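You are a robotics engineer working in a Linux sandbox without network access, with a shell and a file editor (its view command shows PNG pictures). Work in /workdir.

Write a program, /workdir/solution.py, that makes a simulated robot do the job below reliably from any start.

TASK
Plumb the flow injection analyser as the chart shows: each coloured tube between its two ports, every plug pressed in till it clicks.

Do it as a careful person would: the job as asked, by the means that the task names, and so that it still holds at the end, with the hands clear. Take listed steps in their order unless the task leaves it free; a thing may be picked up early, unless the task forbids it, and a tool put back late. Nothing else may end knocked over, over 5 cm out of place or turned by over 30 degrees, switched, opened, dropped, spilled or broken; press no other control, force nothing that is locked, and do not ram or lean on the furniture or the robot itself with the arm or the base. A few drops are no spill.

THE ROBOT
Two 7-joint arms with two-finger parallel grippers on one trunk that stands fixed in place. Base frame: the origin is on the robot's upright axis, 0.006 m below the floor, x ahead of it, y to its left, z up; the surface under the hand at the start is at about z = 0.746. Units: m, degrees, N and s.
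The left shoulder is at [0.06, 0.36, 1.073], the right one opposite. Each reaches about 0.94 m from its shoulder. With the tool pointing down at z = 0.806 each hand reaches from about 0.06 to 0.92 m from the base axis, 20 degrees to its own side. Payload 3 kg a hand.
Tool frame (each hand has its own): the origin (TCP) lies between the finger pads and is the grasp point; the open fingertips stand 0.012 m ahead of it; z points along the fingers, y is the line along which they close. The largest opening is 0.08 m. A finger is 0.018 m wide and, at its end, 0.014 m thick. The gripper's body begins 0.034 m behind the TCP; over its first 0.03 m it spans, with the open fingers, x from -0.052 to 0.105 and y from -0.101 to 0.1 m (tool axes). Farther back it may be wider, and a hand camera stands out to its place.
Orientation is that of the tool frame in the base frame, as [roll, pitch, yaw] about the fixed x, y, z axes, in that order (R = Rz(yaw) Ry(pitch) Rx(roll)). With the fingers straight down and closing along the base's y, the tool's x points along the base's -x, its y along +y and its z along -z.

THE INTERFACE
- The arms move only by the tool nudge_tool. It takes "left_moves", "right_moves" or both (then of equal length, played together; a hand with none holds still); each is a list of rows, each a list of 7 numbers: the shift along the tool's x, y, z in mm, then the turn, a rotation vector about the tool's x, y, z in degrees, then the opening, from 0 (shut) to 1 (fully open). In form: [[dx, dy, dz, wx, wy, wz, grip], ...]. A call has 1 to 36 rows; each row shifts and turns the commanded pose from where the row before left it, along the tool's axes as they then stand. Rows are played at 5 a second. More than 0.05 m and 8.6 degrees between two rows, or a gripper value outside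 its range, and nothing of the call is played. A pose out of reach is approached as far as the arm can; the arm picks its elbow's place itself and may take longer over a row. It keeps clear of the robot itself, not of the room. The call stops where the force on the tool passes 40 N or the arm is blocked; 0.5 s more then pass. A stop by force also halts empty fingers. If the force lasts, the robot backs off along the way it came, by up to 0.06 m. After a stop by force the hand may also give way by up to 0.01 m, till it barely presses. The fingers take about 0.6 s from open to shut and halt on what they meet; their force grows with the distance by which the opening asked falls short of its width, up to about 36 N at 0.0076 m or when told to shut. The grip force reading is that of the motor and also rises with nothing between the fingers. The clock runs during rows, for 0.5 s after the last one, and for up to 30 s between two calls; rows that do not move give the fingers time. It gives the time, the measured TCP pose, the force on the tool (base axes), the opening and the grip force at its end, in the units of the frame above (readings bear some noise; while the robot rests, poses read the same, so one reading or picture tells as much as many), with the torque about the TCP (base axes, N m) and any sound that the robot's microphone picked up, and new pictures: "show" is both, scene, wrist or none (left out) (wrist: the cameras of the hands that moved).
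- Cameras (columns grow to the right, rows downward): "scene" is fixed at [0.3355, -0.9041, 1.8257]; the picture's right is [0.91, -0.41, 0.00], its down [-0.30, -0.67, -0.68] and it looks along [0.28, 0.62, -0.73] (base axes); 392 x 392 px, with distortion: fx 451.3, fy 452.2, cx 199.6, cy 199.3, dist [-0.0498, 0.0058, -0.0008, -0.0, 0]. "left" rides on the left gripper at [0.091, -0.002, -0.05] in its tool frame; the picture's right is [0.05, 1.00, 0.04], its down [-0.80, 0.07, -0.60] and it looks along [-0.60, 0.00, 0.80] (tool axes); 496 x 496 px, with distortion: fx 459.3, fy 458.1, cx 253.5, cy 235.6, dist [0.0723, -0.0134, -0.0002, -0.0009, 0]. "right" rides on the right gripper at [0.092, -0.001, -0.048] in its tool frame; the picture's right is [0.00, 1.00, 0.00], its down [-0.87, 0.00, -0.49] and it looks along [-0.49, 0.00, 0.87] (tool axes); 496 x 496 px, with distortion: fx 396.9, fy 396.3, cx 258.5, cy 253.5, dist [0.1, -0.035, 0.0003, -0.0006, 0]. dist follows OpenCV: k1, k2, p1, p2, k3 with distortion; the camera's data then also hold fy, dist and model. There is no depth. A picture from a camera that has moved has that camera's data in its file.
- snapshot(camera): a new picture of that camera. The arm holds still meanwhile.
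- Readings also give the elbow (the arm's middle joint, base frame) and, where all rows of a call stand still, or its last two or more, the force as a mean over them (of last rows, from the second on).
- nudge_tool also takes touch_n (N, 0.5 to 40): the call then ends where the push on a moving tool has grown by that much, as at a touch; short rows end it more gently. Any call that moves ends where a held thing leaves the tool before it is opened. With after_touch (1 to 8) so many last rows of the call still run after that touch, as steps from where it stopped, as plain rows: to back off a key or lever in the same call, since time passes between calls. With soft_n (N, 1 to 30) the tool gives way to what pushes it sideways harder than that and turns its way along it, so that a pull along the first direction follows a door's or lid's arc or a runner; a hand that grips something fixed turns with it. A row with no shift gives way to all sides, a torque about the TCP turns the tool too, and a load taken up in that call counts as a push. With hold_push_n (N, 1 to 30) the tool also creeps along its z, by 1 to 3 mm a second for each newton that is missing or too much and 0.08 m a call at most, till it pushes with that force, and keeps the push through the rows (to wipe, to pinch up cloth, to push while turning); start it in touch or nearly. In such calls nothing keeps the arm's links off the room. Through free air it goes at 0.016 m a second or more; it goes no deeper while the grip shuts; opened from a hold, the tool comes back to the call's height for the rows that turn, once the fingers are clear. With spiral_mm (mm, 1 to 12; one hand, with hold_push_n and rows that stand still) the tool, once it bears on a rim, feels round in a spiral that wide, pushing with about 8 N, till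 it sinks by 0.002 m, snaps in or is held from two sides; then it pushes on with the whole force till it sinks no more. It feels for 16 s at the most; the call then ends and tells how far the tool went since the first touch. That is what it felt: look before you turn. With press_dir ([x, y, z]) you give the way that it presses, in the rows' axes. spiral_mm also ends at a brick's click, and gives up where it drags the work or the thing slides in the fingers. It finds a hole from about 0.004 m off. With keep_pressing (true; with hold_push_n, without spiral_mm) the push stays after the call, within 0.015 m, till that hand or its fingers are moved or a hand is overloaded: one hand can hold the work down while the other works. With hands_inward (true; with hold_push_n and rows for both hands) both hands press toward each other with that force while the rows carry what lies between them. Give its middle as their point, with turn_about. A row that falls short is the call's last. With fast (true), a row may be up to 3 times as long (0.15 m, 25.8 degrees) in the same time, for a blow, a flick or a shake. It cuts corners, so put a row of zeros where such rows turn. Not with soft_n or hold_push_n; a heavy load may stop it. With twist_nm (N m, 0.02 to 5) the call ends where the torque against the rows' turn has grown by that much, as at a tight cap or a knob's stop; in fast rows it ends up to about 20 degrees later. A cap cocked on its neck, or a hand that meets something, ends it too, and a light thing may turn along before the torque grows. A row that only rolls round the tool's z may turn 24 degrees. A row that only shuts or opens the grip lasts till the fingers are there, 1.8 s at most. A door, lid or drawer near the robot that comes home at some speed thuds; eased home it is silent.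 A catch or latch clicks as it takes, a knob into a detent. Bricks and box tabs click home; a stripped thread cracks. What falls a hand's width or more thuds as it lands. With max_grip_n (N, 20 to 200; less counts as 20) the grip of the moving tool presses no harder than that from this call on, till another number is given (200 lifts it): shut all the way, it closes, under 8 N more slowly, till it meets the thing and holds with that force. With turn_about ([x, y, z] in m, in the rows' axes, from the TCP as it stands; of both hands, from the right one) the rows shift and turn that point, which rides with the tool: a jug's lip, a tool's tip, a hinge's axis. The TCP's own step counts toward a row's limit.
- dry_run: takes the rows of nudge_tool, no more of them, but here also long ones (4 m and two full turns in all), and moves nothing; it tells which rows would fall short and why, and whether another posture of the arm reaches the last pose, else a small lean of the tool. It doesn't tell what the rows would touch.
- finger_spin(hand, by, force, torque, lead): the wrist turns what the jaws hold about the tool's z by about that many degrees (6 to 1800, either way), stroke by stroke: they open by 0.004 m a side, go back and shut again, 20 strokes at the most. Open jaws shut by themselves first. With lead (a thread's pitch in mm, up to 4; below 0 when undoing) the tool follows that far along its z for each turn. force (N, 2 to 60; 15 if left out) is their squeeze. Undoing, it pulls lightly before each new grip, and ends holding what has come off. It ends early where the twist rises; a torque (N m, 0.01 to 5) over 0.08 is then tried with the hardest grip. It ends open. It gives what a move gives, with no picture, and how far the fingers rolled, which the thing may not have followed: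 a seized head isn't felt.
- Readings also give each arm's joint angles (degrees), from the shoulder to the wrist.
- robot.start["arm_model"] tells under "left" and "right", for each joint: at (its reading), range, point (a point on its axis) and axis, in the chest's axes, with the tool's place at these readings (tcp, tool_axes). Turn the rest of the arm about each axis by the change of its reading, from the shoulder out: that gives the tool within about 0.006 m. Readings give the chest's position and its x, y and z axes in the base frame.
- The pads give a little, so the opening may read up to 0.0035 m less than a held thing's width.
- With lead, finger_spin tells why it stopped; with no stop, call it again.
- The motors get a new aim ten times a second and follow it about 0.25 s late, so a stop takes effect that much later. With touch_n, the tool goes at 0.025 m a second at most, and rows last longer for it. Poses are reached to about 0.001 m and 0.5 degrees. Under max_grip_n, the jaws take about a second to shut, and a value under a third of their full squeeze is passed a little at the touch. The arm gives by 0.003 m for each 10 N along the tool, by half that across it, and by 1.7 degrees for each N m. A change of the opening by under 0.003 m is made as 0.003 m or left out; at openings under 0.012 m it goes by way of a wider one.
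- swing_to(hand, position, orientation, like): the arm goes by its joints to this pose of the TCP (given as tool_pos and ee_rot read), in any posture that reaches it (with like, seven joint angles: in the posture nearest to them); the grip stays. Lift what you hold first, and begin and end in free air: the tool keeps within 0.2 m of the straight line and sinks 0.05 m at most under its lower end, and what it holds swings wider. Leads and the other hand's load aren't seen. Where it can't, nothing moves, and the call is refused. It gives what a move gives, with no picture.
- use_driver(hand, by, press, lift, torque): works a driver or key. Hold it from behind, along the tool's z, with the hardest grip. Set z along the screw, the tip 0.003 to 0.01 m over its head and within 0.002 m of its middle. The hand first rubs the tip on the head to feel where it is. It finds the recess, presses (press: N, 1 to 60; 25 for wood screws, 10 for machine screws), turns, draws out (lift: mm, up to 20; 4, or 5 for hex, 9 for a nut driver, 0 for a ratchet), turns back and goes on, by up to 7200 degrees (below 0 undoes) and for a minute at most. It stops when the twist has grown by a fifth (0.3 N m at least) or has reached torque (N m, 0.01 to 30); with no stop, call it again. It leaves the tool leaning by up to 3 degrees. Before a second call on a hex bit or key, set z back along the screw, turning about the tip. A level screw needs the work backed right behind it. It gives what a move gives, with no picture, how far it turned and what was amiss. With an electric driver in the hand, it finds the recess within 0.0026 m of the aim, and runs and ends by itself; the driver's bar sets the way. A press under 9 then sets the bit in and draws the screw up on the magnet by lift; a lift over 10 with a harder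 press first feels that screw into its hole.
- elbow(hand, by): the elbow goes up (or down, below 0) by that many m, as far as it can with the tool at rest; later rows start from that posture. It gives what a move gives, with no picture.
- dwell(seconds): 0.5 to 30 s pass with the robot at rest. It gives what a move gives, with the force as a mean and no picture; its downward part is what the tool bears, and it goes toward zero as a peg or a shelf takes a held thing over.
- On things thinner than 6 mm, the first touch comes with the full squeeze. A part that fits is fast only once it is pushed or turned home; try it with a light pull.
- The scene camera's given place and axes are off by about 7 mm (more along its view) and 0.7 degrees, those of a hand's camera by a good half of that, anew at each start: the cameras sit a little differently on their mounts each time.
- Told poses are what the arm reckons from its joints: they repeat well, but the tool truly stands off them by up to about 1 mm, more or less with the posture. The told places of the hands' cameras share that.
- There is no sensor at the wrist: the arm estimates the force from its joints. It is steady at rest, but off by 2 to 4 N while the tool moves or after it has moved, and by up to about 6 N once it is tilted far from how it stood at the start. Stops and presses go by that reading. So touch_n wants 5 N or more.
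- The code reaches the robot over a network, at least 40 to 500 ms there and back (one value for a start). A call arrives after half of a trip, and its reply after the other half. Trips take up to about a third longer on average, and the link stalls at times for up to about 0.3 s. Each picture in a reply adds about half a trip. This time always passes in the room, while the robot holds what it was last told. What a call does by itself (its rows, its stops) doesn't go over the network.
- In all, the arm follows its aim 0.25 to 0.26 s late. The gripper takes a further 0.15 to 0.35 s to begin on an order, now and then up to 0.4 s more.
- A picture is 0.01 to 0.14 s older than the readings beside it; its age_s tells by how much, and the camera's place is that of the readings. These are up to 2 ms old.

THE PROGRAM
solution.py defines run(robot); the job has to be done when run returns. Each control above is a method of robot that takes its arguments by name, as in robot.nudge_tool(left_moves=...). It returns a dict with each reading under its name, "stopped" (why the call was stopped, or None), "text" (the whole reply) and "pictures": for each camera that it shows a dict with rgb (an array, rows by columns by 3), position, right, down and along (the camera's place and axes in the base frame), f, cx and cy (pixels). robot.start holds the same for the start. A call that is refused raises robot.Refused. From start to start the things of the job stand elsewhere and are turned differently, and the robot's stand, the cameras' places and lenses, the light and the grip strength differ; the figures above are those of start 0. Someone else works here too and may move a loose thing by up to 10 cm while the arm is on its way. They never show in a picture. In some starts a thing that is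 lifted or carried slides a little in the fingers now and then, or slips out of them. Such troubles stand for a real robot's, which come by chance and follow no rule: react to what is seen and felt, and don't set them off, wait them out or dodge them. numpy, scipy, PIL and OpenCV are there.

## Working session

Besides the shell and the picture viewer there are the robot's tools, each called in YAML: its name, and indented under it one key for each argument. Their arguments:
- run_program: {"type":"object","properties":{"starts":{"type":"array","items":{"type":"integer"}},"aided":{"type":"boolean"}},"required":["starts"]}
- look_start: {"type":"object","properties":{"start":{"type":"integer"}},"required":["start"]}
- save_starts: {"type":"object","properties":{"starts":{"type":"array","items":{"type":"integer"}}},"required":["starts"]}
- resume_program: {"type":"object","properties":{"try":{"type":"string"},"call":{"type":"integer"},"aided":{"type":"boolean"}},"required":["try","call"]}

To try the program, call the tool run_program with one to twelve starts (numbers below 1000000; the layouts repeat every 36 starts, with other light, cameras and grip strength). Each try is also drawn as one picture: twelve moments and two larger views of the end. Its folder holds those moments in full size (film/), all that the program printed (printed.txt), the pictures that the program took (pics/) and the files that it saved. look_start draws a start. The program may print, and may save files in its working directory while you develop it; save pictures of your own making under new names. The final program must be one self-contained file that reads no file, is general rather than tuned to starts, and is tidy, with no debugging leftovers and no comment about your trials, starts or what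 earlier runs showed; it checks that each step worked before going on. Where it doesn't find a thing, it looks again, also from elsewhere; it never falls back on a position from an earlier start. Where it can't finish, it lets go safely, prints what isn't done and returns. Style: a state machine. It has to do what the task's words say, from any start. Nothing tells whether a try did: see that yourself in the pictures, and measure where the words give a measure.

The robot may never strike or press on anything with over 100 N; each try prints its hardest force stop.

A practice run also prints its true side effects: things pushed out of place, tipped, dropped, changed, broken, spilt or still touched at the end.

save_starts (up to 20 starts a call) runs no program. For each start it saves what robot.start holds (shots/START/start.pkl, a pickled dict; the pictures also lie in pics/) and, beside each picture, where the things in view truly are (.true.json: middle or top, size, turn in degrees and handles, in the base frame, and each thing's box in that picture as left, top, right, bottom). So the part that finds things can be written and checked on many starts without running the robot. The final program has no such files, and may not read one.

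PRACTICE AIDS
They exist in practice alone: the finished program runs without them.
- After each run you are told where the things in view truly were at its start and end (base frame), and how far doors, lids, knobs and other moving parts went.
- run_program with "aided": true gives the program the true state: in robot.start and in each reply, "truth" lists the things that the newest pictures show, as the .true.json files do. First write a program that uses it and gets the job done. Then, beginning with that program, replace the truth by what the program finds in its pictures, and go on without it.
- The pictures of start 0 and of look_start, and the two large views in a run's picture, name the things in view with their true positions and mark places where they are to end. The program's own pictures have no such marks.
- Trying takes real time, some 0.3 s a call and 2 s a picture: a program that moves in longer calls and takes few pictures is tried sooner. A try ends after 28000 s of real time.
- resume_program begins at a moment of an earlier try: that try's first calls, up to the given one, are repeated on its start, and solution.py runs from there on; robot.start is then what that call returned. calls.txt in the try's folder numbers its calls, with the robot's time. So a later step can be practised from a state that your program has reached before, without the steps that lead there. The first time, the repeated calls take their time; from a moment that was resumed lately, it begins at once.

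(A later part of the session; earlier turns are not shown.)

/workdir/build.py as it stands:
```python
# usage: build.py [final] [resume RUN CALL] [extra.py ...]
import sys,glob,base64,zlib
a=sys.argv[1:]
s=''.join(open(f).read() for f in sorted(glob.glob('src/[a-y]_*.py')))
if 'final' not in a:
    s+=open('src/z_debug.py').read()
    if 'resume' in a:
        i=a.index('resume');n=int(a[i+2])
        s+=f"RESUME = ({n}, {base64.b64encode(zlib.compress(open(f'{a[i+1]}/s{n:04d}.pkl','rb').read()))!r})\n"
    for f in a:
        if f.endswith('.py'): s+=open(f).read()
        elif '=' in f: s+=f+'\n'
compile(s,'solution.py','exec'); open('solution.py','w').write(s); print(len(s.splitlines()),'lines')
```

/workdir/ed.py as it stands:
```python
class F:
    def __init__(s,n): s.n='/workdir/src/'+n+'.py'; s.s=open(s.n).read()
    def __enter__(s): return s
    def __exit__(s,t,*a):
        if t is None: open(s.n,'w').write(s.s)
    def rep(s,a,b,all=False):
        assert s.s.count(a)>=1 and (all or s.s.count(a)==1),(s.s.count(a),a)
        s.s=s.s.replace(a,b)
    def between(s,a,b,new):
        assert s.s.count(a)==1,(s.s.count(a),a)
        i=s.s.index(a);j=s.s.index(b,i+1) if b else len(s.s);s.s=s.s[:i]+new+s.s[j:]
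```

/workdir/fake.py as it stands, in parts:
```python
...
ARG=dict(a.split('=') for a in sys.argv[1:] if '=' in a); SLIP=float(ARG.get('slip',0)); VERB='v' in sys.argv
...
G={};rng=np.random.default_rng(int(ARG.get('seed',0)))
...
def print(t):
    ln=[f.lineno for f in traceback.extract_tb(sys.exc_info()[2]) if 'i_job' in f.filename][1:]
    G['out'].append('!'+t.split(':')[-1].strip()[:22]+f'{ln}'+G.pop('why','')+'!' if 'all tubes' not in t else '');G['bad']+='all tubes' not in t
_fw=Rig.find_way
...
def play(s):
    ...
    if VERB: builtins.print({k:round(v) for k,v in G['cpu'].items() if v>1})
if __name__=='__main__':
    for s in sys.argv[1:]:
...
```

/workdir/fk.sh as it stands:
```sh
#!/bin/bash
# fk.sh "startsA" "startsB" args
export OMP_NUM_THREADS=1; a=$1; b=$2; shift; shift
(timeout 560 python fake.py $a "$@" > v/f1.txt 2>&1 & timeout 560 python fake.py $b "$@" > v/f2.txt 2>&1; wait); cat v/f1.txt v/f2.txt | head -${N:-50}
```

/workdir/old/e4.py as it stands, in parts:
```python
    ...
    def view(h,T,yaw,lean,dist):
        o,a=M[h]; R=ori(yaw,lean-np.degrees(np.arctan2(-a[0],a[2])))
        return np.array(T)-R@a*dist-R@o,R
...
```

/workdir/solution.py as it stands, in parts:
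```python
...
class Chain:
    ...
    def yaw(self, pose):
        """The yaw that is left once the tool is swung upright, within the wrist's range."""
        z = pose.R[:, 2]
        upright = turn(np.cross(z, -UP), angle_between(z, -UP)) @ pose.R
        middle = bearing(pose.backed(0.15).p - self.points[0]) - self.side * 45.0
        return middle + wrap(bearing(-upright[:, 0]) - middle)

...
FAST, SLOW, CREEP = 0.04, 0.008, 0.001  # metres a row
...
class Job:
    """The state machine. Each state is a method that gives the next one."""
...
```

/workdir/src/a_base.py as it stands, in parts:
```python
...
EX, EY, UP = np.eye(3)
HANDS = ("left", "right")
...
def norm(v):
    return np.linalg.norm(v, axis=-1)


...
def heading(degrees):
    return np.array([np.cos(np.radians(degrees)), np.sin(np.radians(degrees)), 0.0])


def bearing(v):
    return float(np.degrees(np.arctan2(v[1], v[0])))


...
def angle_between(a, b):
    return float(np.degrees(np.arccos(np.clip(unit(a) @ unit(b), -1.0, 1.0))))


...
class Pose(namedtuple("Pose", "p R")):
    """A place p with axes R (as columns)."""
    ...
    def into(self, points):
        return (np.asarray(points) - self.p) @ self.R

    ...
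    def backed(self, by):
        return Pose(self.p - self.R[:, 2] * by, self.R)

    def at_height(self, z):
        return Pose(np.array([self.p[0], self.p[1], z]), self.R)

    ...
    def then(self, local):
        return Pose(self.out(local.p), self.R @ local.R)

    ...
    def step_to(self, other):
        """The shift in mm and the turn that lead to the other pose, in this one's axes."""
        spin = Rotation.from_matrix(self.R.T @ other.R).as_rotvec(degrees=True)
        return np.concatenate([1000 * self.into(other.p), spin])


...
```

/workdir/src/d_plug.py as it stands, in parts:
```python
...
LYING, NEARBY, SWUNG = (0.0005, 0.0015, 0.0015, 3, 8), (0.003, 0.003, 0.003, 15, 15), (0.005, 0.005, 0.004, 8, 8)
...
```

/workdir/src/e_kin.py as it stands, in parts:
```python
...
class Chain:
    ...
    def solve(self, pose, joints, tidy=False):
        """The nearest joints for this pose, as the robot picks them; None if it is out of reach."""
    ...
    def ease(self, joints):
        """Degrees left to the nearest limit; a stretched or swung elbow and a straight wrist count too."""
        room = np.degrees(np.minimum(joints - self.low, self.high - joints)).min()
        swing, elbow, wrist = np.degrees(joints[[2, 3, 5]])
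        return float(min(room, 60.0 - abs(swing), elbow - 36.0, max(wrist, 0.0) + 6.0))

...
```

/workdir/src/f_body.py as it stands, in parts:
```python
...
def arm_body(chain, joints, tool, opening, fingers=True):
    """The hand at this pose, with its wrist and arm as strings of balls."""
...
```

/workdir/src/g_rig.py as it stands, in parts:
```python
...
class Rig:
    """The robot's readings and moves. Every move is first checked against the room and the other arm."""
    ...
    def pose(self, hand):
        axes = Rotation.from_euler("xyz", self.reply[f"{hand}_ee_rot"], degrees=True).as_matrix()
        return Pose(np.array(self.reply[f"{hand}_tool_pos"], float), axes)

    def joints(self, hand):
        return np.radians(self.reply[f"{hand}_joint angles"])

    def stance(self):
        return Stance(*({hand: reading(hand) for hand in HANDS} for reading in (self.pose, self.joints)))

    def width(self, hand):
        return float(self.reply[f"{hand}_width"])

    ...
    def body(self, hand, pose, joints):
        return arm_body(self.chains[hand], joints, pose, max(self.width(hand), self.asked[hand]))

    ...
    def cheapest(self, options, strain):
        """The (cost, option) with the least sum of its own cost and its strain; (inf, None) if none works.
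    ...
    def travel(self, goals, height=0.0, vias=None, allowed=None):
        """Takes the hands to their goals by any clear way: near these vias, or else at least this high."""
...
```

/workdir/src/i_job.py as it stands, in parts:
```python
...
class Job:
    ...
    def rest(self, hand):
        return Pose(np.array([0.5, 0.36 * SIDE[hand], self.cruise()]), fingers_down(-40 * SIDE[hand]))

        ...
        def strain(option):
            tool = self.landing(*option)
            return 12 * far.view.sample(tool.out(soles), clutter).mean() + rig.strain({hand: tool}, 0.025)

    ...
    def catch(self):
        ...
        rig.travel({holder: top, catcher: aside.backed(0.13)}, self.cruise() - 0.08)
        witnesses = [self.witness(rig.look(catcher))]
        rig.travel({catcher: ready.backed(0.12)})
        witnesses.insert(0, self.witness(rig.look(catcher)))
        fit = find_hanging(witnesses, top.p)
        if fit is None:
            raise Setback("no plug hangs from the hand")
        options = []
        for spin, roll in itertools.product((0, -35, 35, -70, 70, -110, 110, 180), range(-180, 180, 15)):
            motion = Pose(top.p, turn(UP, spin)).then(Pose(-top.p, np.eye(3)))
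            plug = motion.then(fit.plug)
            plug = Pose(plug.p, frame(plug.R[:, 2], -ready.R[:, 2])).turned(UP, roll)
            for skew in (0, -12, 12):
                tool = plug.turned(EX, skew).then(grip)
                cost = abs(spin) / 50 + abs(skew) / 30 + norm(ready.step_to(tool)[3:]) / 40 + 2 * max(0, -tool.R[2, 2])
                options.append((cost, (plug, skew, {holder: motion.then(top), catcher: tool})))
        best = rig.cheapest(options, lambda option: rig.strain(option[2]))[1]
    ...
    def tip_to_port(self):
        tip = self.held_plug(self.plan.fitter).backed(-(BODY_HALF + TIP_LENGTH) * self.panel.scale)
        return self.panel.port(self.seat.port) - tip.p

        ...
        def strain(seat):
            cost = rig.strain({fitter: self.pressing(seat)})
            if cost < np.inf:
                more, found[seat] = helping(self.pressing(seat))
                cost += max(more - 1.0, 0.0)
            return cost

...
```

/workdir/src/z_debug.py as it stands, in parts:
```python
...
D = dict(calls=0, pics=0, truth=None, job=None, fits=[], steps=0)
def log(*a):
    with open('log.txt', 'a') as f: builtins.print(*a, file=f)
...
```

```bash
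cd /workdir && ./fk.sh "0 1 2 7 9 15" "3 5 6 16 20 22" slip=0.08 lean=7 max=6 > /dev/null; cat v/f1.txt v/f2.txt | grep -o '[A-Za-z0-9~:/.-]* [A-Za-z0-9~:/.-]* [A-Z0-9a-z.]* ![^!]*!' | grep -v "has turned" | cut -c1-150 | head -40; grep -c Traceback v/f?.txt; grep -h sim v/f?.txt | cut -c1-60
```

```text
 PD PK !no straight way[359]<arms30 e[8, 40]><lfloor8 e[6, 40]>!
CA B1 r1.6 !no clear way[533, 106]<arms30 e[34, 43]><arms30 e[50, 44]>!
CA B1 l1.5 !no straight way[561]<arms30 e[38, 38]><arms-29 e[52, 38]>!
 B1 l1.5 !no clear way[533, 106]<arms30 e[52, 36]><arms28 e[52, 24]>!
 B1 l1.5 !no clear way[533, 106]<arms30 e[52, 36]><arms28 e[52, 24]>!
CA ~slip se !no clear way[203, 124]<arms30 e[48, 52]>unreach!
CA B1 r2.4 !no clear way[533, 106]<arms30 e[24, 46]><arms18 e[47, 47]>!
~slip UN CA !no clear way[409]<arms30 e[24, 40]><lfloor-57 e[18, 49]>!
CA ~slip se !no clear way[203, 124]<arms30 e[56, 40]>unreach!
CH HO CA !no clear way[409]<arms30 e[50, 24]><rfloor-49 e[50, 31]>!
CA ~slip se !no clear way[203, 124]<arms30 e[51, 39]>unreach!
CA B1 r2.1 !no clear way[533, 106]<arms30 e[31, 48]><arms30 e[50, 50]>!
 B1 r2.1 !an arm fell short[533, 106]!
~slip UN CA !no clear way[409]<arms30 e[25, 47]><lfloor-24 e[12, 49]>!
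 PD PK !no clear way[370]<lfloor24 e[16, 39]>unreach!
HO ~slip se !no clear way[203, 124]<arms30 e[16, 38]>unreach!
PK HO CA !no clear way[409]<arms30 e[25, 49]><lfloor-44 e[23, 49]>!
CA B1 l3.0 !no clear way[533, 106]<arms30 e[51, -28]><arms26 e[50, 48]>!
 B1 l3.0 !no clear way[533, 106]<arms30 e[51, -28]><arms26 e[50, 48]>!
~slip HO CA !no clear way[409]<arms30 e[44, 25]><rfloor-11 e[49, 25]>!
PK HO CA !no clear way[409]<arms30 e[38, 25]><rfloor-40 e[49, 24]>!
 PD PK !no straight way[359]<arms30 e[7, 41]><lfloor8 e[6, 41]>!
v/f1.txt:0
v/f2.txt:0
0 [  0.67  -0.04   0.79 -19.2 ] sim 758 cpu 13 {'call': 322,
1 [ 0.63  0.12  0.78 -0.31] sim 659 cpu 37 {'call': 258, 'de
2 [  0.63  -0.11   0.79 -15.48] sim 1845 cpu 24 {'call': 855
7 [ 0.67  0.01  0.79 18.94] sim 822 cpu 17 {'call': 310, 'pi
9 [ 0.69 -0.    0.79 -9.  ] sim 1691 cpu 19 {'call': 787, 'p
15 [ 0.62 -0.02  0.78  2.65] sim 688 cpu 14 {'call': 271, 'p
3 [ 0.71 -0.09  0.78  6.55] sim 985 cpu 17 {'call': 446, 'pi
5 [  0.67  -0.08   0.78 -25.28] sim 1701 cpu 29 {'call': 764
6 [  0.61   0.04   0.78 -27.99] sim 367 cpu 15 {'call': 131,
16 [  0.65   0.08   0.77 -23.8 ] sim 1203 cpu 23 {'call': 46
20 [ 0.71 -0.13  0.79  0.57] sim 1156 cpu 17 {'call': 469, '
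22 [ 0.75 -0.02  0.78  3.7 ] sim 1849 cpu 25 {'call': 839, '
```

```bash
cd /workdir && python - <<'E'
from ed import F
with F('e_kin') as f:
    f.rep("elbow - 36.0, max(wrist, 0.0) + 6.0))","elbow - 36.0, wrist))")
with F('g_rig') as f:
    f.rep("cost += (max(0.0, 24 - chain.ease(joints)) / 10) ** 2","cost += (max(0.0, 24 - chain.ease(joints)) / 10) ** 3")
    f.rep('''                solved = self.chains[hand].solve(pose, joints[hand])
                if solved is None or np.abs(solved - joints[hand]).max() > 0.5:
                    return None
''','''                chain = self.chains[hand]
                solved = chain.solve(pose, joints[hand])
                if solved is None or np.abs(solved - joints[hand]).max() > 0.5:
                    return None
                if chain.ease(solved) < min(0.0, chain.ease(stance.joints[hand]) - 3.0):
                    return None
''')
with F('i_job') as f:
    f.rep("(0.8, 0.22, 15, 0.5)]","(0.82, 0.22, 28, 0.55)]")
    f.between("        over = Pose(np.mean([plug.p for plug in plugs]","        return self.choose",'''        over = Pose(np.mean([plug.p for plug in plugs], axis=0) - 0.04 * heading(outward), tool.R)
        stops = rig.chains[hand].way(over.at_height(rig.floor + 0.25), self.rest(hand), np.linspace(0, 1, 9))
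        rig.travel(rig.cheapest(enumerate({hand: stop} for stop in stops), rig.strain)[1])
''')
    f.rep("best = rig.cheapest(options, lambda option: rig.strain(option[2]))[1]",
          '''best = rig.cheapest(options, lambda option: max(
            rig.strain({**option[2], catcher: option[2][catcher].backed(back)}) for back in (0.0, 0.1)))[1]''')
E
cat > fs.sh <<'E'
./fk.sh "$@" > /dev/null; for f in v/f1.txt v/f2.txt; do python - $f <<'P'
import sys,re
s=None
for l in open(sys.argv[1]):
    if 'sim' in l: s=l.split()[0]; d=re.findall(r"'dev': (\d+)",l); (int(d[0])>15 or 'badswing' in l) and print(l.strip())
    elif 'Error' in l or 'File' in l: print(l.rstrip())
    else:
        for m in re.finditer(r'(\S+ +\S+ +\S+ +)?![^!]*!',l):
            if 'has turned' not in m.group(0): print(s,l.split()[0],m.group(0)[:140])
P
done | head -${N:-40}
E
chmod +x fs.sh; ./fs.sh "0 1 2 7 9 15" "3 5 6 16 20 22" slip=0.08 lean=5 max=8; sed -n '530,537p' src/i_job.py
```

```text
0 yel CA B1 l1.4 !no straight way[562]<arms25 e[48, 53]><arms7 e[42, 48]>!
0 yel !no clear way[444, 106]<arms30 e[30, 41]><arms30 e[24, 44]>!
0 yel !no clear way[444, 106]<arms30 e[30, 41]><arms30 e[24, 44]>!
2 pur CA B1 r1.6 !no clear way[534, 106]<arms30 e[32, 42]><arms14 e[25, 48]>!
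2 pur !no clear way[534, 106]<arms30 e[32, 42]><arms30 e[41, 48]>!
2 pur !no clear way[444, 106]<arms30 e[32, 42]><arms30 e[24, 44]>!
7 gre PD UN CA !no clear way[410]<arms30 e[24, 52]><arms30 e[23, 50]>!
9 [ 0.69 -0.    0.79 -9.  ] sim 836 cpu 35 {'call': 317, 'pic': 90, 'dev': 98, 'swing': 49}
9 yel CA B1 l2.9 !no clear way[534, 106]<arms30 e[39, 29]><arms25 e[51, 48]>!
9 yel !no clear way[534, 106]<arms30 e[39, 29]><arms30 e[51, 27]>!
9 yel CA B1 l2.9 !no clear way[534, 106]<arms30 e[44, 46]><arms30 e[51, 27]>!
16 yel CA B1 l4.4 !no straight way[562]<arms18 e[39, 41]><arms4 e[47, 42]>!
        first, second = plan.seats
        _, waiting = self.take_seat(functools.partial(
            self.planner.meeting, plan.fitter, self.holds[plan.helper].grip, second.slant, first.port))
        high = {plan.fitter: self.over_port(HOVER + 0.12), plan.helper: waiting.shifted(0.12 * UP)}
        self.carry(high, self.side_by_side(plan.fitter, high))
        return self.come_down(waiting)

    def bring_second(self):
```

```bash
cd /workdir && grep -h sim v/f?.txt | cut -c1-50 | wc -l; cat > t1.py <<'E'
exec(open('fake.py').read().replace("__name__=='__main__'","0"))
import linecache
pr=builtins.print;SLIP=0.03;ARG['lean']=5;ARG['max']=10
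_f=Rig.find_way
def tr(fr,ev,arg):
    if fr.f_code.co_name!='foresee': return None
    def loc(fr,ev,arg):
        if ev=='return': C[(fr.f_lineno,arg is not None)]+=1
        return loc
    fr.f_trace_lines=False;return loc
def fw2(r,vias,goals,allowed):
    global C
    try: return _f(r,vias,goals,allowed)
    except Setback:
        C=collections.Counter();sys.settrace(tr)
        try: _f(r,vias,goals,allowed)
        except Setback: pass
        sys.settrace(None);j=G['job'];pr(G['state'],dict(C),[(h,x.kind) for h,x in j.holds.items()])
        ex=allowed and [c.cell_contents for c in allowed.__closure__ if callable(c.cell_contents)][0]
        for P in [r.stance().poses,*vias,goals]:
            pr('   ',*[f"{h[0]}{p.p.round(2)} y{r.chains[h].yaw(p):.0f} z{p.R[:,2].round(1)}" for h,p in P.items()],ex and ex(P).round(3))
        raise
Rig.find_way=fw2
builtins.print=lambda *a,**k:None
for s in (0,2,7,9,16,3,5): play(s)
E
OMP_NUM_THREADS=1 timeout 500 python t1.py | head -36; grep -n "return None\|return stances" src/g_rig.py
```

```text
12
136:                    return None
138:                    return None
141:                return None
149:        return stances[-1] if all(last >= least) and all(all(gaps(at) >= least) for at in stances[1:-1]) else None
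201:        return None
```

```bash
cd /workdir && sed -i "s/SLIP=0.03/SLIP=0.08/; s/ARG\['max'\]=10/ARG['max']=8/; s/(0,2,7,9,16,3,5)/(0,1,2,7,9)/" t1.py; OMP_NUM_THREADS=1 timeout 550 python t1.py | head -44
```

```text
change_hands {(136, False): 65, (149, True): 19, (141, False): 49, (138, False): 1, (149, False): 5} [('right', 'front'), ('left', 'front')]
    l[0.44 0.02 1.06] y-212 z[0.4 0.5 0.8] r[ 0.47 -0.    1.24] y90 z[ 0.  -0.1 -1. ] [0.019 0.   ]
    r[ 0.46 -0.03  1.13] y90 z[ 0.  -0.1 -1. ] l[0.46 0.09 1.07] y-144 z[ 0.8 -0.4  0.3] [-0.043  0.   ]
    r[ 0.45 -0.05  1.02] y90 z[ 0.  -0.1 -1. ] l[0.45 0.07 1.08] y-75 z[ 0.2 -0.8 -0.5] [-0.028  0.   ]
change_hands {(136, False): 62, (149, True): 19, (141, False): 54, (138, False): 2, (149, False): 2} [('right', 'front'), ('left', 'front')]
    l[0.44 0.02 1.06] y-212 z[0.4 0.5 0.8] r[ 0.47 -0.    1.24] y90 z[ 0.  -0.1 -1. ] [0.019 0.   ]
    r[ 0.46 -0.03  1.13] y90 z[ 0.  -0.1 -1. ] l[0.46 0.09 1.07] y-144 z[ 0.8 -0.4  0.3] [-0.043  0.   ]
    r[ 0.45 -0.05  1.02] y90 z[ 0.  -0.1 -1. ] l[0.45 0.07 1.08] y-75 z[ 0.2 -0.8 -0.5] [-0.028  0.   ]
change_hands {(136, False): 68, (149, True): 21, (149, False): 4, (141, False): 45, (138, False): 3} [('right', 'front'), ('left', 'front')]
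    l[0.44 0.02 1.06] y-212 z[0.4 0.5 0.8] r[ 0.47 -0.    1.24] y90 z[ 0.  -0.1 -1. ] [0.019 0.   ]
    r[ 0.46 -0.03  1.13] y90 z[ 0.  -0.1 -1. ] l[0.46 0.09 1.07] y-144 z[ 0.8 -0.4  0.3] [-0.043  0.   ]
    r[ 0.45 -0.05  1.02] y90 z[ 0.  -0.1 -1. ] l[0.45 0.07 1.08] y-75 z[ 0.2 -0.8 -0.5] [-0.028  0.   ]
change_hands {(136, False): 67, (149, True): 12, (141, False): 45, (149, False): 7, (138, False): 1} [('right', 'front'), ('left', 'front')]
    l[0.44 0.02 1.06] y-212 z[0.4 0.5 0.8] r[ 0.47 -0.    1.24] y90 z[ 0.  -0.1 -1. ] [0.019 0.   ]
    r[ 0.46 -0.03  1.13] y90 z[ 0.  -0.1 -1. ] l[0.46 0.09 1.07] y-144 z[ 0.8 -0.4  0.3] [-0.043  0.   ]
    r[ 0.45 -0.05  1.02] y90 z[ 0.  -0.1 -1. ] l[0.45 0.07 1.08] y-75 z[ 0.2 -0.8 -0.5] [-0.028  0.   ]
change_hands {(136, False): 57, (141, False): 52, (149, True): 12, (149, False): 11} [('right', 'front'), ('left', 'front')]
    l[0.44 0.02 1.06] y-212 z[0.4 0.5 0.8] r[ 0.47 -0.    1.24] y90 z[ 0.  -0.1 -1. ] [0.019 0.   ]
    r[ 0.46 -0.03  1.13] y75 z[ 0.  -0.1 -1. ] l[0.46 0.09 1.07] y-144 z[ 0.8 -0.4  0.3] [-0.042  0.   ]
    r[ 0.45 -0.05  1.02] y60 z[ 0.  -0.1 -1. ] l[0.45 0.07 1.08] y-75 z[ 0.2 -0.8 -0.5] [-0.027  0.   ]
change_hands {(136, False): 57, (141, False): 60, (149, True): 20, (149, False): 2, (138, False): 1} [('right', 'front'), ('left', 'front')]
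    l[0.44 0.02 1.06] y-212 z[0.4 0.5 0.8] r[ 0.47 -0.    1.24] y90 z[ 0.  -0.1 -1. ] [0.019 0.   ]
    r[ 0.46 -0.03  1.13] y90 z[ 0.  -0.1 -1. ] l[0.46 0.09 1.07] y-144 z[ 0.8 -0.4  0.3] [-0.043  0.   ]
    r[ 0.45 -0.05  1.02] y90 z[ 0.  -0.1 -1. ] l[0.45 0.07 1.08] y-75 z[ 0.2 -0.8 -0.5] [-0.028  0.   ]
bring_first {(136, False): 141, (149, False): 8, (141, False): 53, (138, False): 2, (149, True): 3} [('right', 'rear'), ('left', 'front')]
    l[0.46 0.01 1.11] y-219 z[0.7 0.1 0.7] r[ 0.47 -0.    1.24] y90 z[ 0.  -0.1 -1. ] [-0.028 -0.049]
    r[ 0.46 -0.03  1.13] y52 z[ 0. -0. -1.] l[0.5  0.09 1.07] y196 z[ 0.6 -0.8  0. ] [-0.031 -0.128]
    r[ 0.45 -0.05  1.02] y15 z[ 0.  0. -1.] l[0.49 0.06 1.1 ] y-110 z[-0.2 -0.7 -0.7] [-0.013 -0.097]
    r[ 0.64 -0.25  0.95] y15 z[ 0.  0. -1.] l[ 0.68 -0.14  1.03] y-110 z[-0.2 -0.7 -0.7] [-0.013 -0.097]
bring_first {(136, False): 116, (141, False): 69, (138, False): 3, (149, True): 3, (149, False): 8} [('right', 'rear'), ('left', 'front')]
    l[0.46 0.01 1.11] y-219 z[0.7 0.1 0.7] r[ 0.47 -0.    1.24] y90 z[ 0.  -0.1 -1. ] [-0.028 -0.049]
    r[ 0.46 -0.03  1.13] y75 z[ 0. -0. -1.] l[0.42 0.09 1.07] y215 z[ 0.7 -0.7 -0. ] [-0.03  -0.122]
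    r[ 0.45 -0.05  1.02] y60 z[ 0.  0. -1.] l[0.41 0.06 1.1 ] y-72 z[-0.1 -0.6 -0.8] [-0.013 -0.102]
    r[ 0.64 -0.25  0.95] y60 z[ 0.  0. -1.] l[ 0.6  -0.14  1.04] y-72 z[-0.1 -0.6 -0.8] [-0.013 -0.102]
change_hands {(136, False): 73, (141, False): 46, (149, True): 5, (138, False): 1} [('right', 'rear'), ('left', 'front')]
    l[0.46 0.01 1.11] y-219 z[0.7 0.1 0.7] r[ 0.47 -0.    1.24] y90 z[ 0.  -0.1 -1. ] [-0.028 -0.049]
    r[ 0.46 -0.03  1.13] y90 z[ 0.  -0.1 -1. ] l[0.46 0.09 1.07] y213 z[ 0.7 -0.6  0.2] [-0.032 -0.126]
    r[ 0.45 -0.05  1.02] y90 z[ 0.  -0.1 -1. ] l[0.45 0.07 1.08] y-75 z[ 0.2 -0.8 -0.5] [-0.017 -0.117]
bring_first {(136, False): 147, (149, True): 3, (141, False): 58, (149, False): 6, (138, False): 3} [('right', 'rear'), ('left', 'front')]
    l[0.46 0.01 1.11] y-219 z[0.7 0.1 0.7] r[ 0.47 -0.    1.24] y90 z[ 0.  -0.1 -1. ] [-0.028 -0.049]
    r[ 0.46 -0.03  1.13] y97 z[ 0. -0. -1.] l[0.5  0.09 1.07] y196 z[ 0.5 -0.9  0.2] [-0.032 -0.126]
    r[ 0.45 -0.05  1.02] y105 z[ 0.  0. -1.] l[0.49 0.06 1.1 ] y-110 z[-0.3 -0.8 -0.6] [-0.013 -0.114]
    r[ 0.64 -0.25  0.95] y105 z[ 0.  0. -1.] l[ 0.68 -0.14  1.03] y-110 z[-0.3 -0.8 -0.6] [-0.013 -0.114]
bring_first {(136, False): 134, (149, True): 4, (141, False): 54, (149, False): 6, (138, False): 1} [('right', 'rear'), ('left', 'front')]Exception ignored on flushing sys.stdout:
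BrokenPipeError: [Errno 32] Broken pipe
```

```bash
cd /workdir && python - <<'E'
from ed import F
with F('i_job') as f:
    f.rep('''                cost = abs(spin) / 50 + abs(skew) / 30 + norm(ready.step_to(tool)[3:]) / 40 + 2 * max(0, -tool.R[2, 2])
                options.append((cost, (plug, skew, {holder: motion.then(top), catcher: tool})))
''','''                cost = abs(spin) / 50 + abs(skew) / 30 + norm(ready.step_to(tool)[3:]) / 40
                if tool.R[2, 2] < 0.3:
                    options.append((cost, (plug, skew, {holder: motion.then(top), catcher: tool})))
''')
E
./fs.sh "0 1 2 7 9 15 100 102 107" "3 5 6 16 20 22 103 105 106" slip=0.08 lean=5 max=8
```

```text
0 yel CA B1 l1.4 !no straight way[563]<arms25 e[48, 50]><arms7 e[42, 48]>!
0 yel !no clear way[445, 106]<arms30 e[40, 50]><arms30 e[24, 44]>!
0 yel !no clear way[445, 106]<arms30 e[40, 50]><arms30 e[24, 44]>!
2 pur CA B1 r1.6 !no clear way[535, 106]<arms30 e[35, 43]><arms28 e[41, 48]>!
2 pur !no clear way[535, 106]<arms30 e[35, 43]><arms30 e[42, 48]>!
2 pur !no clear way[445, 106]<arms30 e[35, 43]><arms30 e[24, 42]>!
7 red OK 21:75/0 HO !no straight way[481]<arms0 e[18, 23]><arms30 e[-1, 26]>!
9 bla CA B1 r1.9 !no clear way[535, 106]<arms30 e[27, 44]><arms18 e[30, 51]>!
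9 bla !no clear way[535, 106]<arms30 e[27, 44]><arms30 e[42, 51]>!
9 bla !no clear way[445, 106]<arms30 e[27, 44]><arms30 e[24, 44]>!
100 red CA B1 l1.8 !no clear way[535, 106]<arms20 e[44, 25]><arms29 e[51, 50]>!
100 red !no clear way[535, 106]<arms20 e[44, 25]><arms28 e[51, 41]>!
100 red !no clear way[445, 106]<arms20 e[44, 25]><arms30 e[44, 24]>!
102 pur ~slip se PK !the tube can't be reac[343]!
102 pur !the tube can't be reac[343]!
102 pur !the tube can't be reac[343]!
102 pur !the tube can't be reac[343]!
102 pur !the tube can't be reac[343]!
6 [  0.61   0.04   0.78 -27.99] sim 1580 cpu 35 {'call': 623, 'pic': 173, 'dev': 21, 'swing': 88, 'badswing': 1}
6 blu CA B1 l3.0 !no clear way[535, 106]<arms30 e[50, 32]><arms26 e[50, 48]>!
6 blu !no clear way[535, 106]<arms30 e[50, 32]><arms26 e[50, 48]>!
6 red CA B1 l3.1 !no clear way[535, 106]<arms18 e[43, 34]><arms22 e[47, 46]>!
6 gre CA B1 l3.6 !no clear way[535, 106]<arms30 e[49, 25]><arms28 e[49, 23]>!
6 gre !no clear way[535, 106]<arms30 e[49, 25]><arms30 e[50, 49]>!
6 gre !no clear way[445, 106]<arms30 e[49, 25]><arms30 e[43, 23]>!
22 gre CA B1 r5.5 !no clear way[535, 106]<arms30 e[40, 47]><arms30 e[50, 32]>!
22 gre !no clear way[535, 106]<arms30 e[40, 47]><arms30 e[50, 32]>!
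22 gre !no clear way[445, 106]<arms30 e[40, 47]><arms30 e[24, 43]>!
103 yel CA B1 l1.4 !no clear way[535, 106]<arms30 e[46, 37]><arms30 e[32, 50]>!
103 yel !no clear way[535, 106]<arms30 e[46, 37]><arms30 e[32, 50]>!
103 yel !no clear way[445, 106]<arms30 e[46, 37]><arms30 e[41, 24]>!
105 gre ~slip se PK !the tube can't be reac[343]!
105 gre !the tube can't be reac[343]!
105 gre !the tube can't be reac[343]!
105 gre !the tube can't be reac[343]!
105 gre !the tube can't be reac[343]!
105 bla CA B1 r1.8 !no straight way[563]<arms18 e[25, 32]><arms-3 e[22, 48]>!
106 [  0.63   0.01   0.78 -24.9 ] sim 1984 cpu 24 {'call': 900, 'pic': 212, 'dev': 63, 'swing': 94, 'badswing': 1}
106 yel ~slip UN CA !no clear way[411]<arms30 e[51, 25]><arms30 e[51, 38]>!
```

```bash
cd /workdir && sed -i "s/(0,1,2,7,9)/(0,1,2,7,9,15,100)/; s/    try: return _f(r,vias,goals,allowed)/    try: return _f(r,vias,goals,allowed)/; s/^        C=collections.Counter();/        if G.get('seen')==r.pose('left').p[0]: raise\n        G['seen']=r.pose('left').p[0];C=collections.Counter();/" t1.py; OMP_NUM_THREADS=1 timeout 550 python t1.py | head -24
```

```text
change_hands {(149, False): 35, (141, False): 71, (138, False): 12, (149, True): 2, (136, False): 2} [('right', 'front'), ('left', 'front')]
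    l[0.44 0.02 1.06] y-222 z[0.6 0.8 0.1] r[ 0.47 -0.    1.24] y90 z[ 0.  -0.1 -1. ] [0.019 0.   ]
    r[ 0.46 -0.03  1.13] y90 z[ 0.  -0.1 -1. ] l[0.46 0.09 1.07] y-149 z[ 0.9 -0.  -0.4] [-0.031  0.   ]
    r[ 0.45 -0.05  1.02] y90 z[ 0.  -0.1 -1. ] l[0.45 0.07 1.08] y-75 z[ 0.2 -0.8 -0.5] [-0.028  0.   ]
bring_first {(138, False): 32, (141, False): 137, (149, False): 42, (136, False): 7, (149, True): 3} [('left', 'rear'), ('right', 'front')]
    l[ 0.47 -0.    1.24] y-90 z[-0.   0.1 -1. ] r[ 0.46 -0.05  1.13] y243 z[ 0.9 -0.1 -0.3] [-0.025 -0.092]
    l[0.46 0.02 1.13] y-82 z[-0.  0. -1.] r[ 0.42 -0.09  1.07] y158 z[ 0.6  0.5 -0.7] [-0.022 -0.132]
    l[0.45 0.05 1.02] y-75 z[ 0.  0. -1.] r[ 0.41 -0.06  1.1 ] y74 z[-0.1  0.7 -0.7] [-0.013 -0.114]
    l[ 0.63 -0.17  0.95] y-75 z[ 0.  0. -1.] r[ 0.59 -0.27  1.03] y74 z[-0.1  0.7 -0.7] [-0.013 -0.114]
bring_first {(149, False): 30, (138, False): 59, (141, False): 133, (136, False): 13, (149, True): 2} [('right', 'rear'), ('left', 'front')]
    l[0.47 0.01 1.11] y-231 z[0.9 0.4 0.2] r[0.47 0.   1.23] y90 z[ 0.  -0.1 -1. ] [-0.03 -0.05]
    r[ 0.46 -0.02  1.12] y82 z[ 0. -0. -1.] l[0.42 0.09 1.06] y-153 z[ 0.8 -0.4 -0.4] [-0.024 -0.131]
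    r[ 0.45 -0.05  1.01] y75 z[ 0.  0. -1.] l[0.41 0.06 1.09] y-74 z[-0.1 -0.7 -0.7] [-0.013 -0.114]
    r[ 0.71 -0.12  0.95] y75 z[ 0.  0. -1.] l[ 0.68 -0.01  1.03] y-74 z[-0.1 -0.7 -0.7] [-0.013 -0.114]
bring_first {(136, False): 112, (149, False): 8, (141, False): 73, (138, False): 15, (149, True): 2} [('right', 'rear'), ('left', 'front')]
    l[0.47 0.02 1.03] y-330 z[ 1.  -0.1  0.2] r[ 0.47 -0.    1.22] y90 z[-0.  -0.1 -1. ] [ 0.019 -0.057]
    r[ 0.46 -0.03  1.11] y67 z[-0. -0. -1.] l[0.46 0.09 1.05] y147 z[ 0.6 -0.7 -0.3] [-0.019 -0.137]
    r[ 0.45 -0.05  1.  ] y45 z[ 0.  0. -1.] l[0.45 0.06 1.08] y-96 z[-0.3 -0.8 -0.5] [-0.012 -0.107]
    r[0.66 0.11 0.94] y45 z[ 0.  0. -1.] l[0.66 0.23 1.02] y-96 z[-0.3 -0.8 -0.5] [-0.012 -0.107]
```

```bash
cd /workdir && python - <<'E'
from ed import F
with F('i_job') as f:
    f.rep("                if tool.R[2, 2] < 0.3:","                if tool.R[2, 2] < 0.3 and angle_between(tool.R[:, 2], heading(100 * side) - 0.3 * UP) < 50:")
    f.rep("itertools.product((0, -35, 35, -70, 70, -110, 110, 180), range(-180, 180, 15))","itertools.product(range(-180, 180, 30), range(-90, 91, 15))")
s=open('fake.py').read()
s=s.replace("    G['out'].append('!'+","    if 'tube can' in t: G['why']=str([(G['panel'].pose.into(p.p).round(2).tolist(),round(bearing(p.R[:,2]))) for p in G['plugs'][G['job'].colour]])\n    G['out'].append('!'+")
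open('fake.py','w').write(s)
E
./fs.sh "0 1 2 7 9 15 100 102 107" "3 5 6 16 20 22 103 105 106" slip=0.08 lean=5 max=8 | uniq
```

```text
0 yel CA B1 l1.4 !no straight way[563]<arms25 e[48, 47]><arms7 e[42, 48]>!
15 blu ~slip se PK !the tube can't be reac[343][([0.09, 0.06, -0.04], 14), ([0.09, 0.03, -0.04], -50)]!
15 blu !the tube can't be reac[343][([0.09, 0.06, -0.04], 14), ([0.09, 0.03, -0.04], -50)]!
107 ora ~slip se PK !the tube can't be reac[343][([0.1, -0.11, -0.04], 39), ([0.08, -0.12, -0.04], -63)]!
107 ora !the tube can't be reac[343][([0.1, -0.11, -0.04], 39), ([0.08, -0.12, -0.04], -63)]!
16 yel CA B1 l4.4 !no straight way[563]<arms14 e[39, 41]><arms4 e[47, 42]>!
106 pur ~slip se PK !the tube can't be reac[343][([0.08, -0.17, -0.04], -146), ([0.13, -0.14, -0.04], -99)]!
106 pur !the tube can't be reac[343][([0.08, -0.17, -0.04], -146), ([0.13, -0.14, -0.04], -99)]!
```

```bash
cd /workdir && python - <<'E'
from ed import F
with F('z_debug') as f:
    f.rep("Rig, Planner)","Rig, Planner, Stance)")
    f.rep("[self.body(each) for each in HANDS]","[arm_body(self.chains[e], self.joints(e), self.pose(e), self.width(e)) for e in HANDS]")
    f.between("_fit = fit_plug","_play = Rig.play",'''def note(kind, ws, guess, r, **more):
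    if r is None: return log('     ', kind, 'none', [w.view.n for w in ws])
    guess = guess or r.plug
    c = D['job'].colour; tr = [t for w in ws for t in (w.view.truth or []) if t['name'].startswith(f'{c} l')]
    t = min(tr, key=lambda t: norm(t['centre'] - r.plug.p), default=None)
    log(f"     fit{len(D['fits'])} {kind} v{[w.view.n for w in ws]} {r.score:.2f} {r.scores.round(2)} d={(1000*guess.into(r.plug.p)).round(1)} lean={np.degrees(r.plug.R[:,2]@guess.R[:,:2]).round(1)} at {r.plug.p} tilt {angle_between(r.plug.R[:,2],-UP):.1f}",
        '' if t is None else f"TRUE err {(1000*(r.plug.backed(-.0015).p-t['centre'])).round(1)} tilt {t.get('tilt')}")
    D['fits'].append(dict(views=[(w.view.n, w.view.eye) for w in ws], guess=guess, fit=r, colour=c, state=D['state'], kind=kind, **more))
_fit, _locate, _hanging, _lying = fit_plug, locate, find_hanging, find_lying
def fit_plug(ws, guess, spread, seeds=1):
    r = _fit(ws, guess, spread, seeds)
    if spread is SWUNG: note('swung', ws, guess, r, spread=spread, seeds=seeds)
    return r
def locate(ws, guess, spreads, slack):
    r = _locate(ws, guess, spreads, slack); note('locate', ws, guess, r, spread=spreads, slack=slack); return r
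def find_hanging(ws, top):
    r = _hanging(ws, top); note('hang', ws, None, r, top=top); return r
def find_lying(w, *a):
    r = _lying(w, *a)
    if D['state'] == 'pick':
        for x in r: note('lying', [w], None, x)
    return r
_anchor, _track = anchor, track
def anchor(v, *a):
    e = v.eye.p; r = _anchor(v, *a); log('     anchor', r, (1000 * (v.eye.p - e)).round(2)); return r
def track(v, p, *a):
    r = _track(v, p, *a)
    if r is not p: log('     TRACK moved', (1000 * (r.pose.p - p.pose.p)).round(1), round(r.yaw - p.yaw, 2))
    return r
''')
    f.between("_move = Rig.move","_step = Job.step",'''_follow = Rig.follow
def follow(self, goals, pace, **k):
    _follow(self, goals, pace, **k)
    if pace <= SLOW: log('     off', *[((1000 * (self.pose(h).p - p.p)).round(1), (1000 * (self.pose(h).backed(-.03).p - p.backed(-.03).p)).round(1)) for h, p in goals.items()])
Rig.follow = follow
''')
    f.rep("    for h in hs:\n","    if D.get('state') in ('press', 'line_up') and D['job'].plan.fitter in D['job'].holds: log('     to port', (1000 * D['job'].tip_to_port()).round(2))\n    for h in hs:\n")
E
cat tl.py; python build.py "STOP=lambda j,n: time.time()-T0>4200 or D.get('n',0)>9"
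```

```text
# tl.py RUNGLOB [maxlen]: compact timeline
import sys,glob,re
AB=dict(survey='sv',study_chart='ch',search='se',pick='PK',catch='CA',change_hands='CH',hand_over='HO',bring_first='B1',bring_second='B2',line_up='l',press='p',release='OK',draw_back='x',unplug='UN',put_down='PD',inspect='INS',finish='FIN')
for run in sorted(glob.glob('runs/'+sys.argv[1]),key=lambda r:(r[:8],int(r.split('start')[1]))):
    out=[];cur=None;end=''
    for l in open(run+'/log.txt'):
        if l.startswith('=='):
            w=l.split();c,s,n=w[1],w[2],w[5]
            if s in('next_tube','take_stock'):
                if s=='next_tube': cur=None
                continue
            if c!=cur: out.append([c[:3]+':']);cur=c
            a=AB.get(s,s)
            if s=='bring_first' and not any('{' in x for x in out[-1]): a='{'+re.sub(r"[ '()\[\]]|eft|ight",'',l.split('plan ')[1].strip())+'}'+a
            if s!='press': out[-1].append(a+(n if s not in('release','draw_back') else ''))
        elif l.startswith('!!') and out: out[-1].append('!'+l.split(':',1)[-1].strip().replace('no clear way','NCW').replace('the ','')[:14]+'!')
        elif l.startswith('END'): end=l.split('.')[0]
    print(run,end)
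    for o in out[:int(sys.argv[3]) if len(sys.argv)>3 else 9]:
        if o[0]!='Non:' or len(o)>3: print('  ',' '.join(o)[:int(sys.argv[2]) if len(sys.argv)>2 else 230])
2010 lines
```

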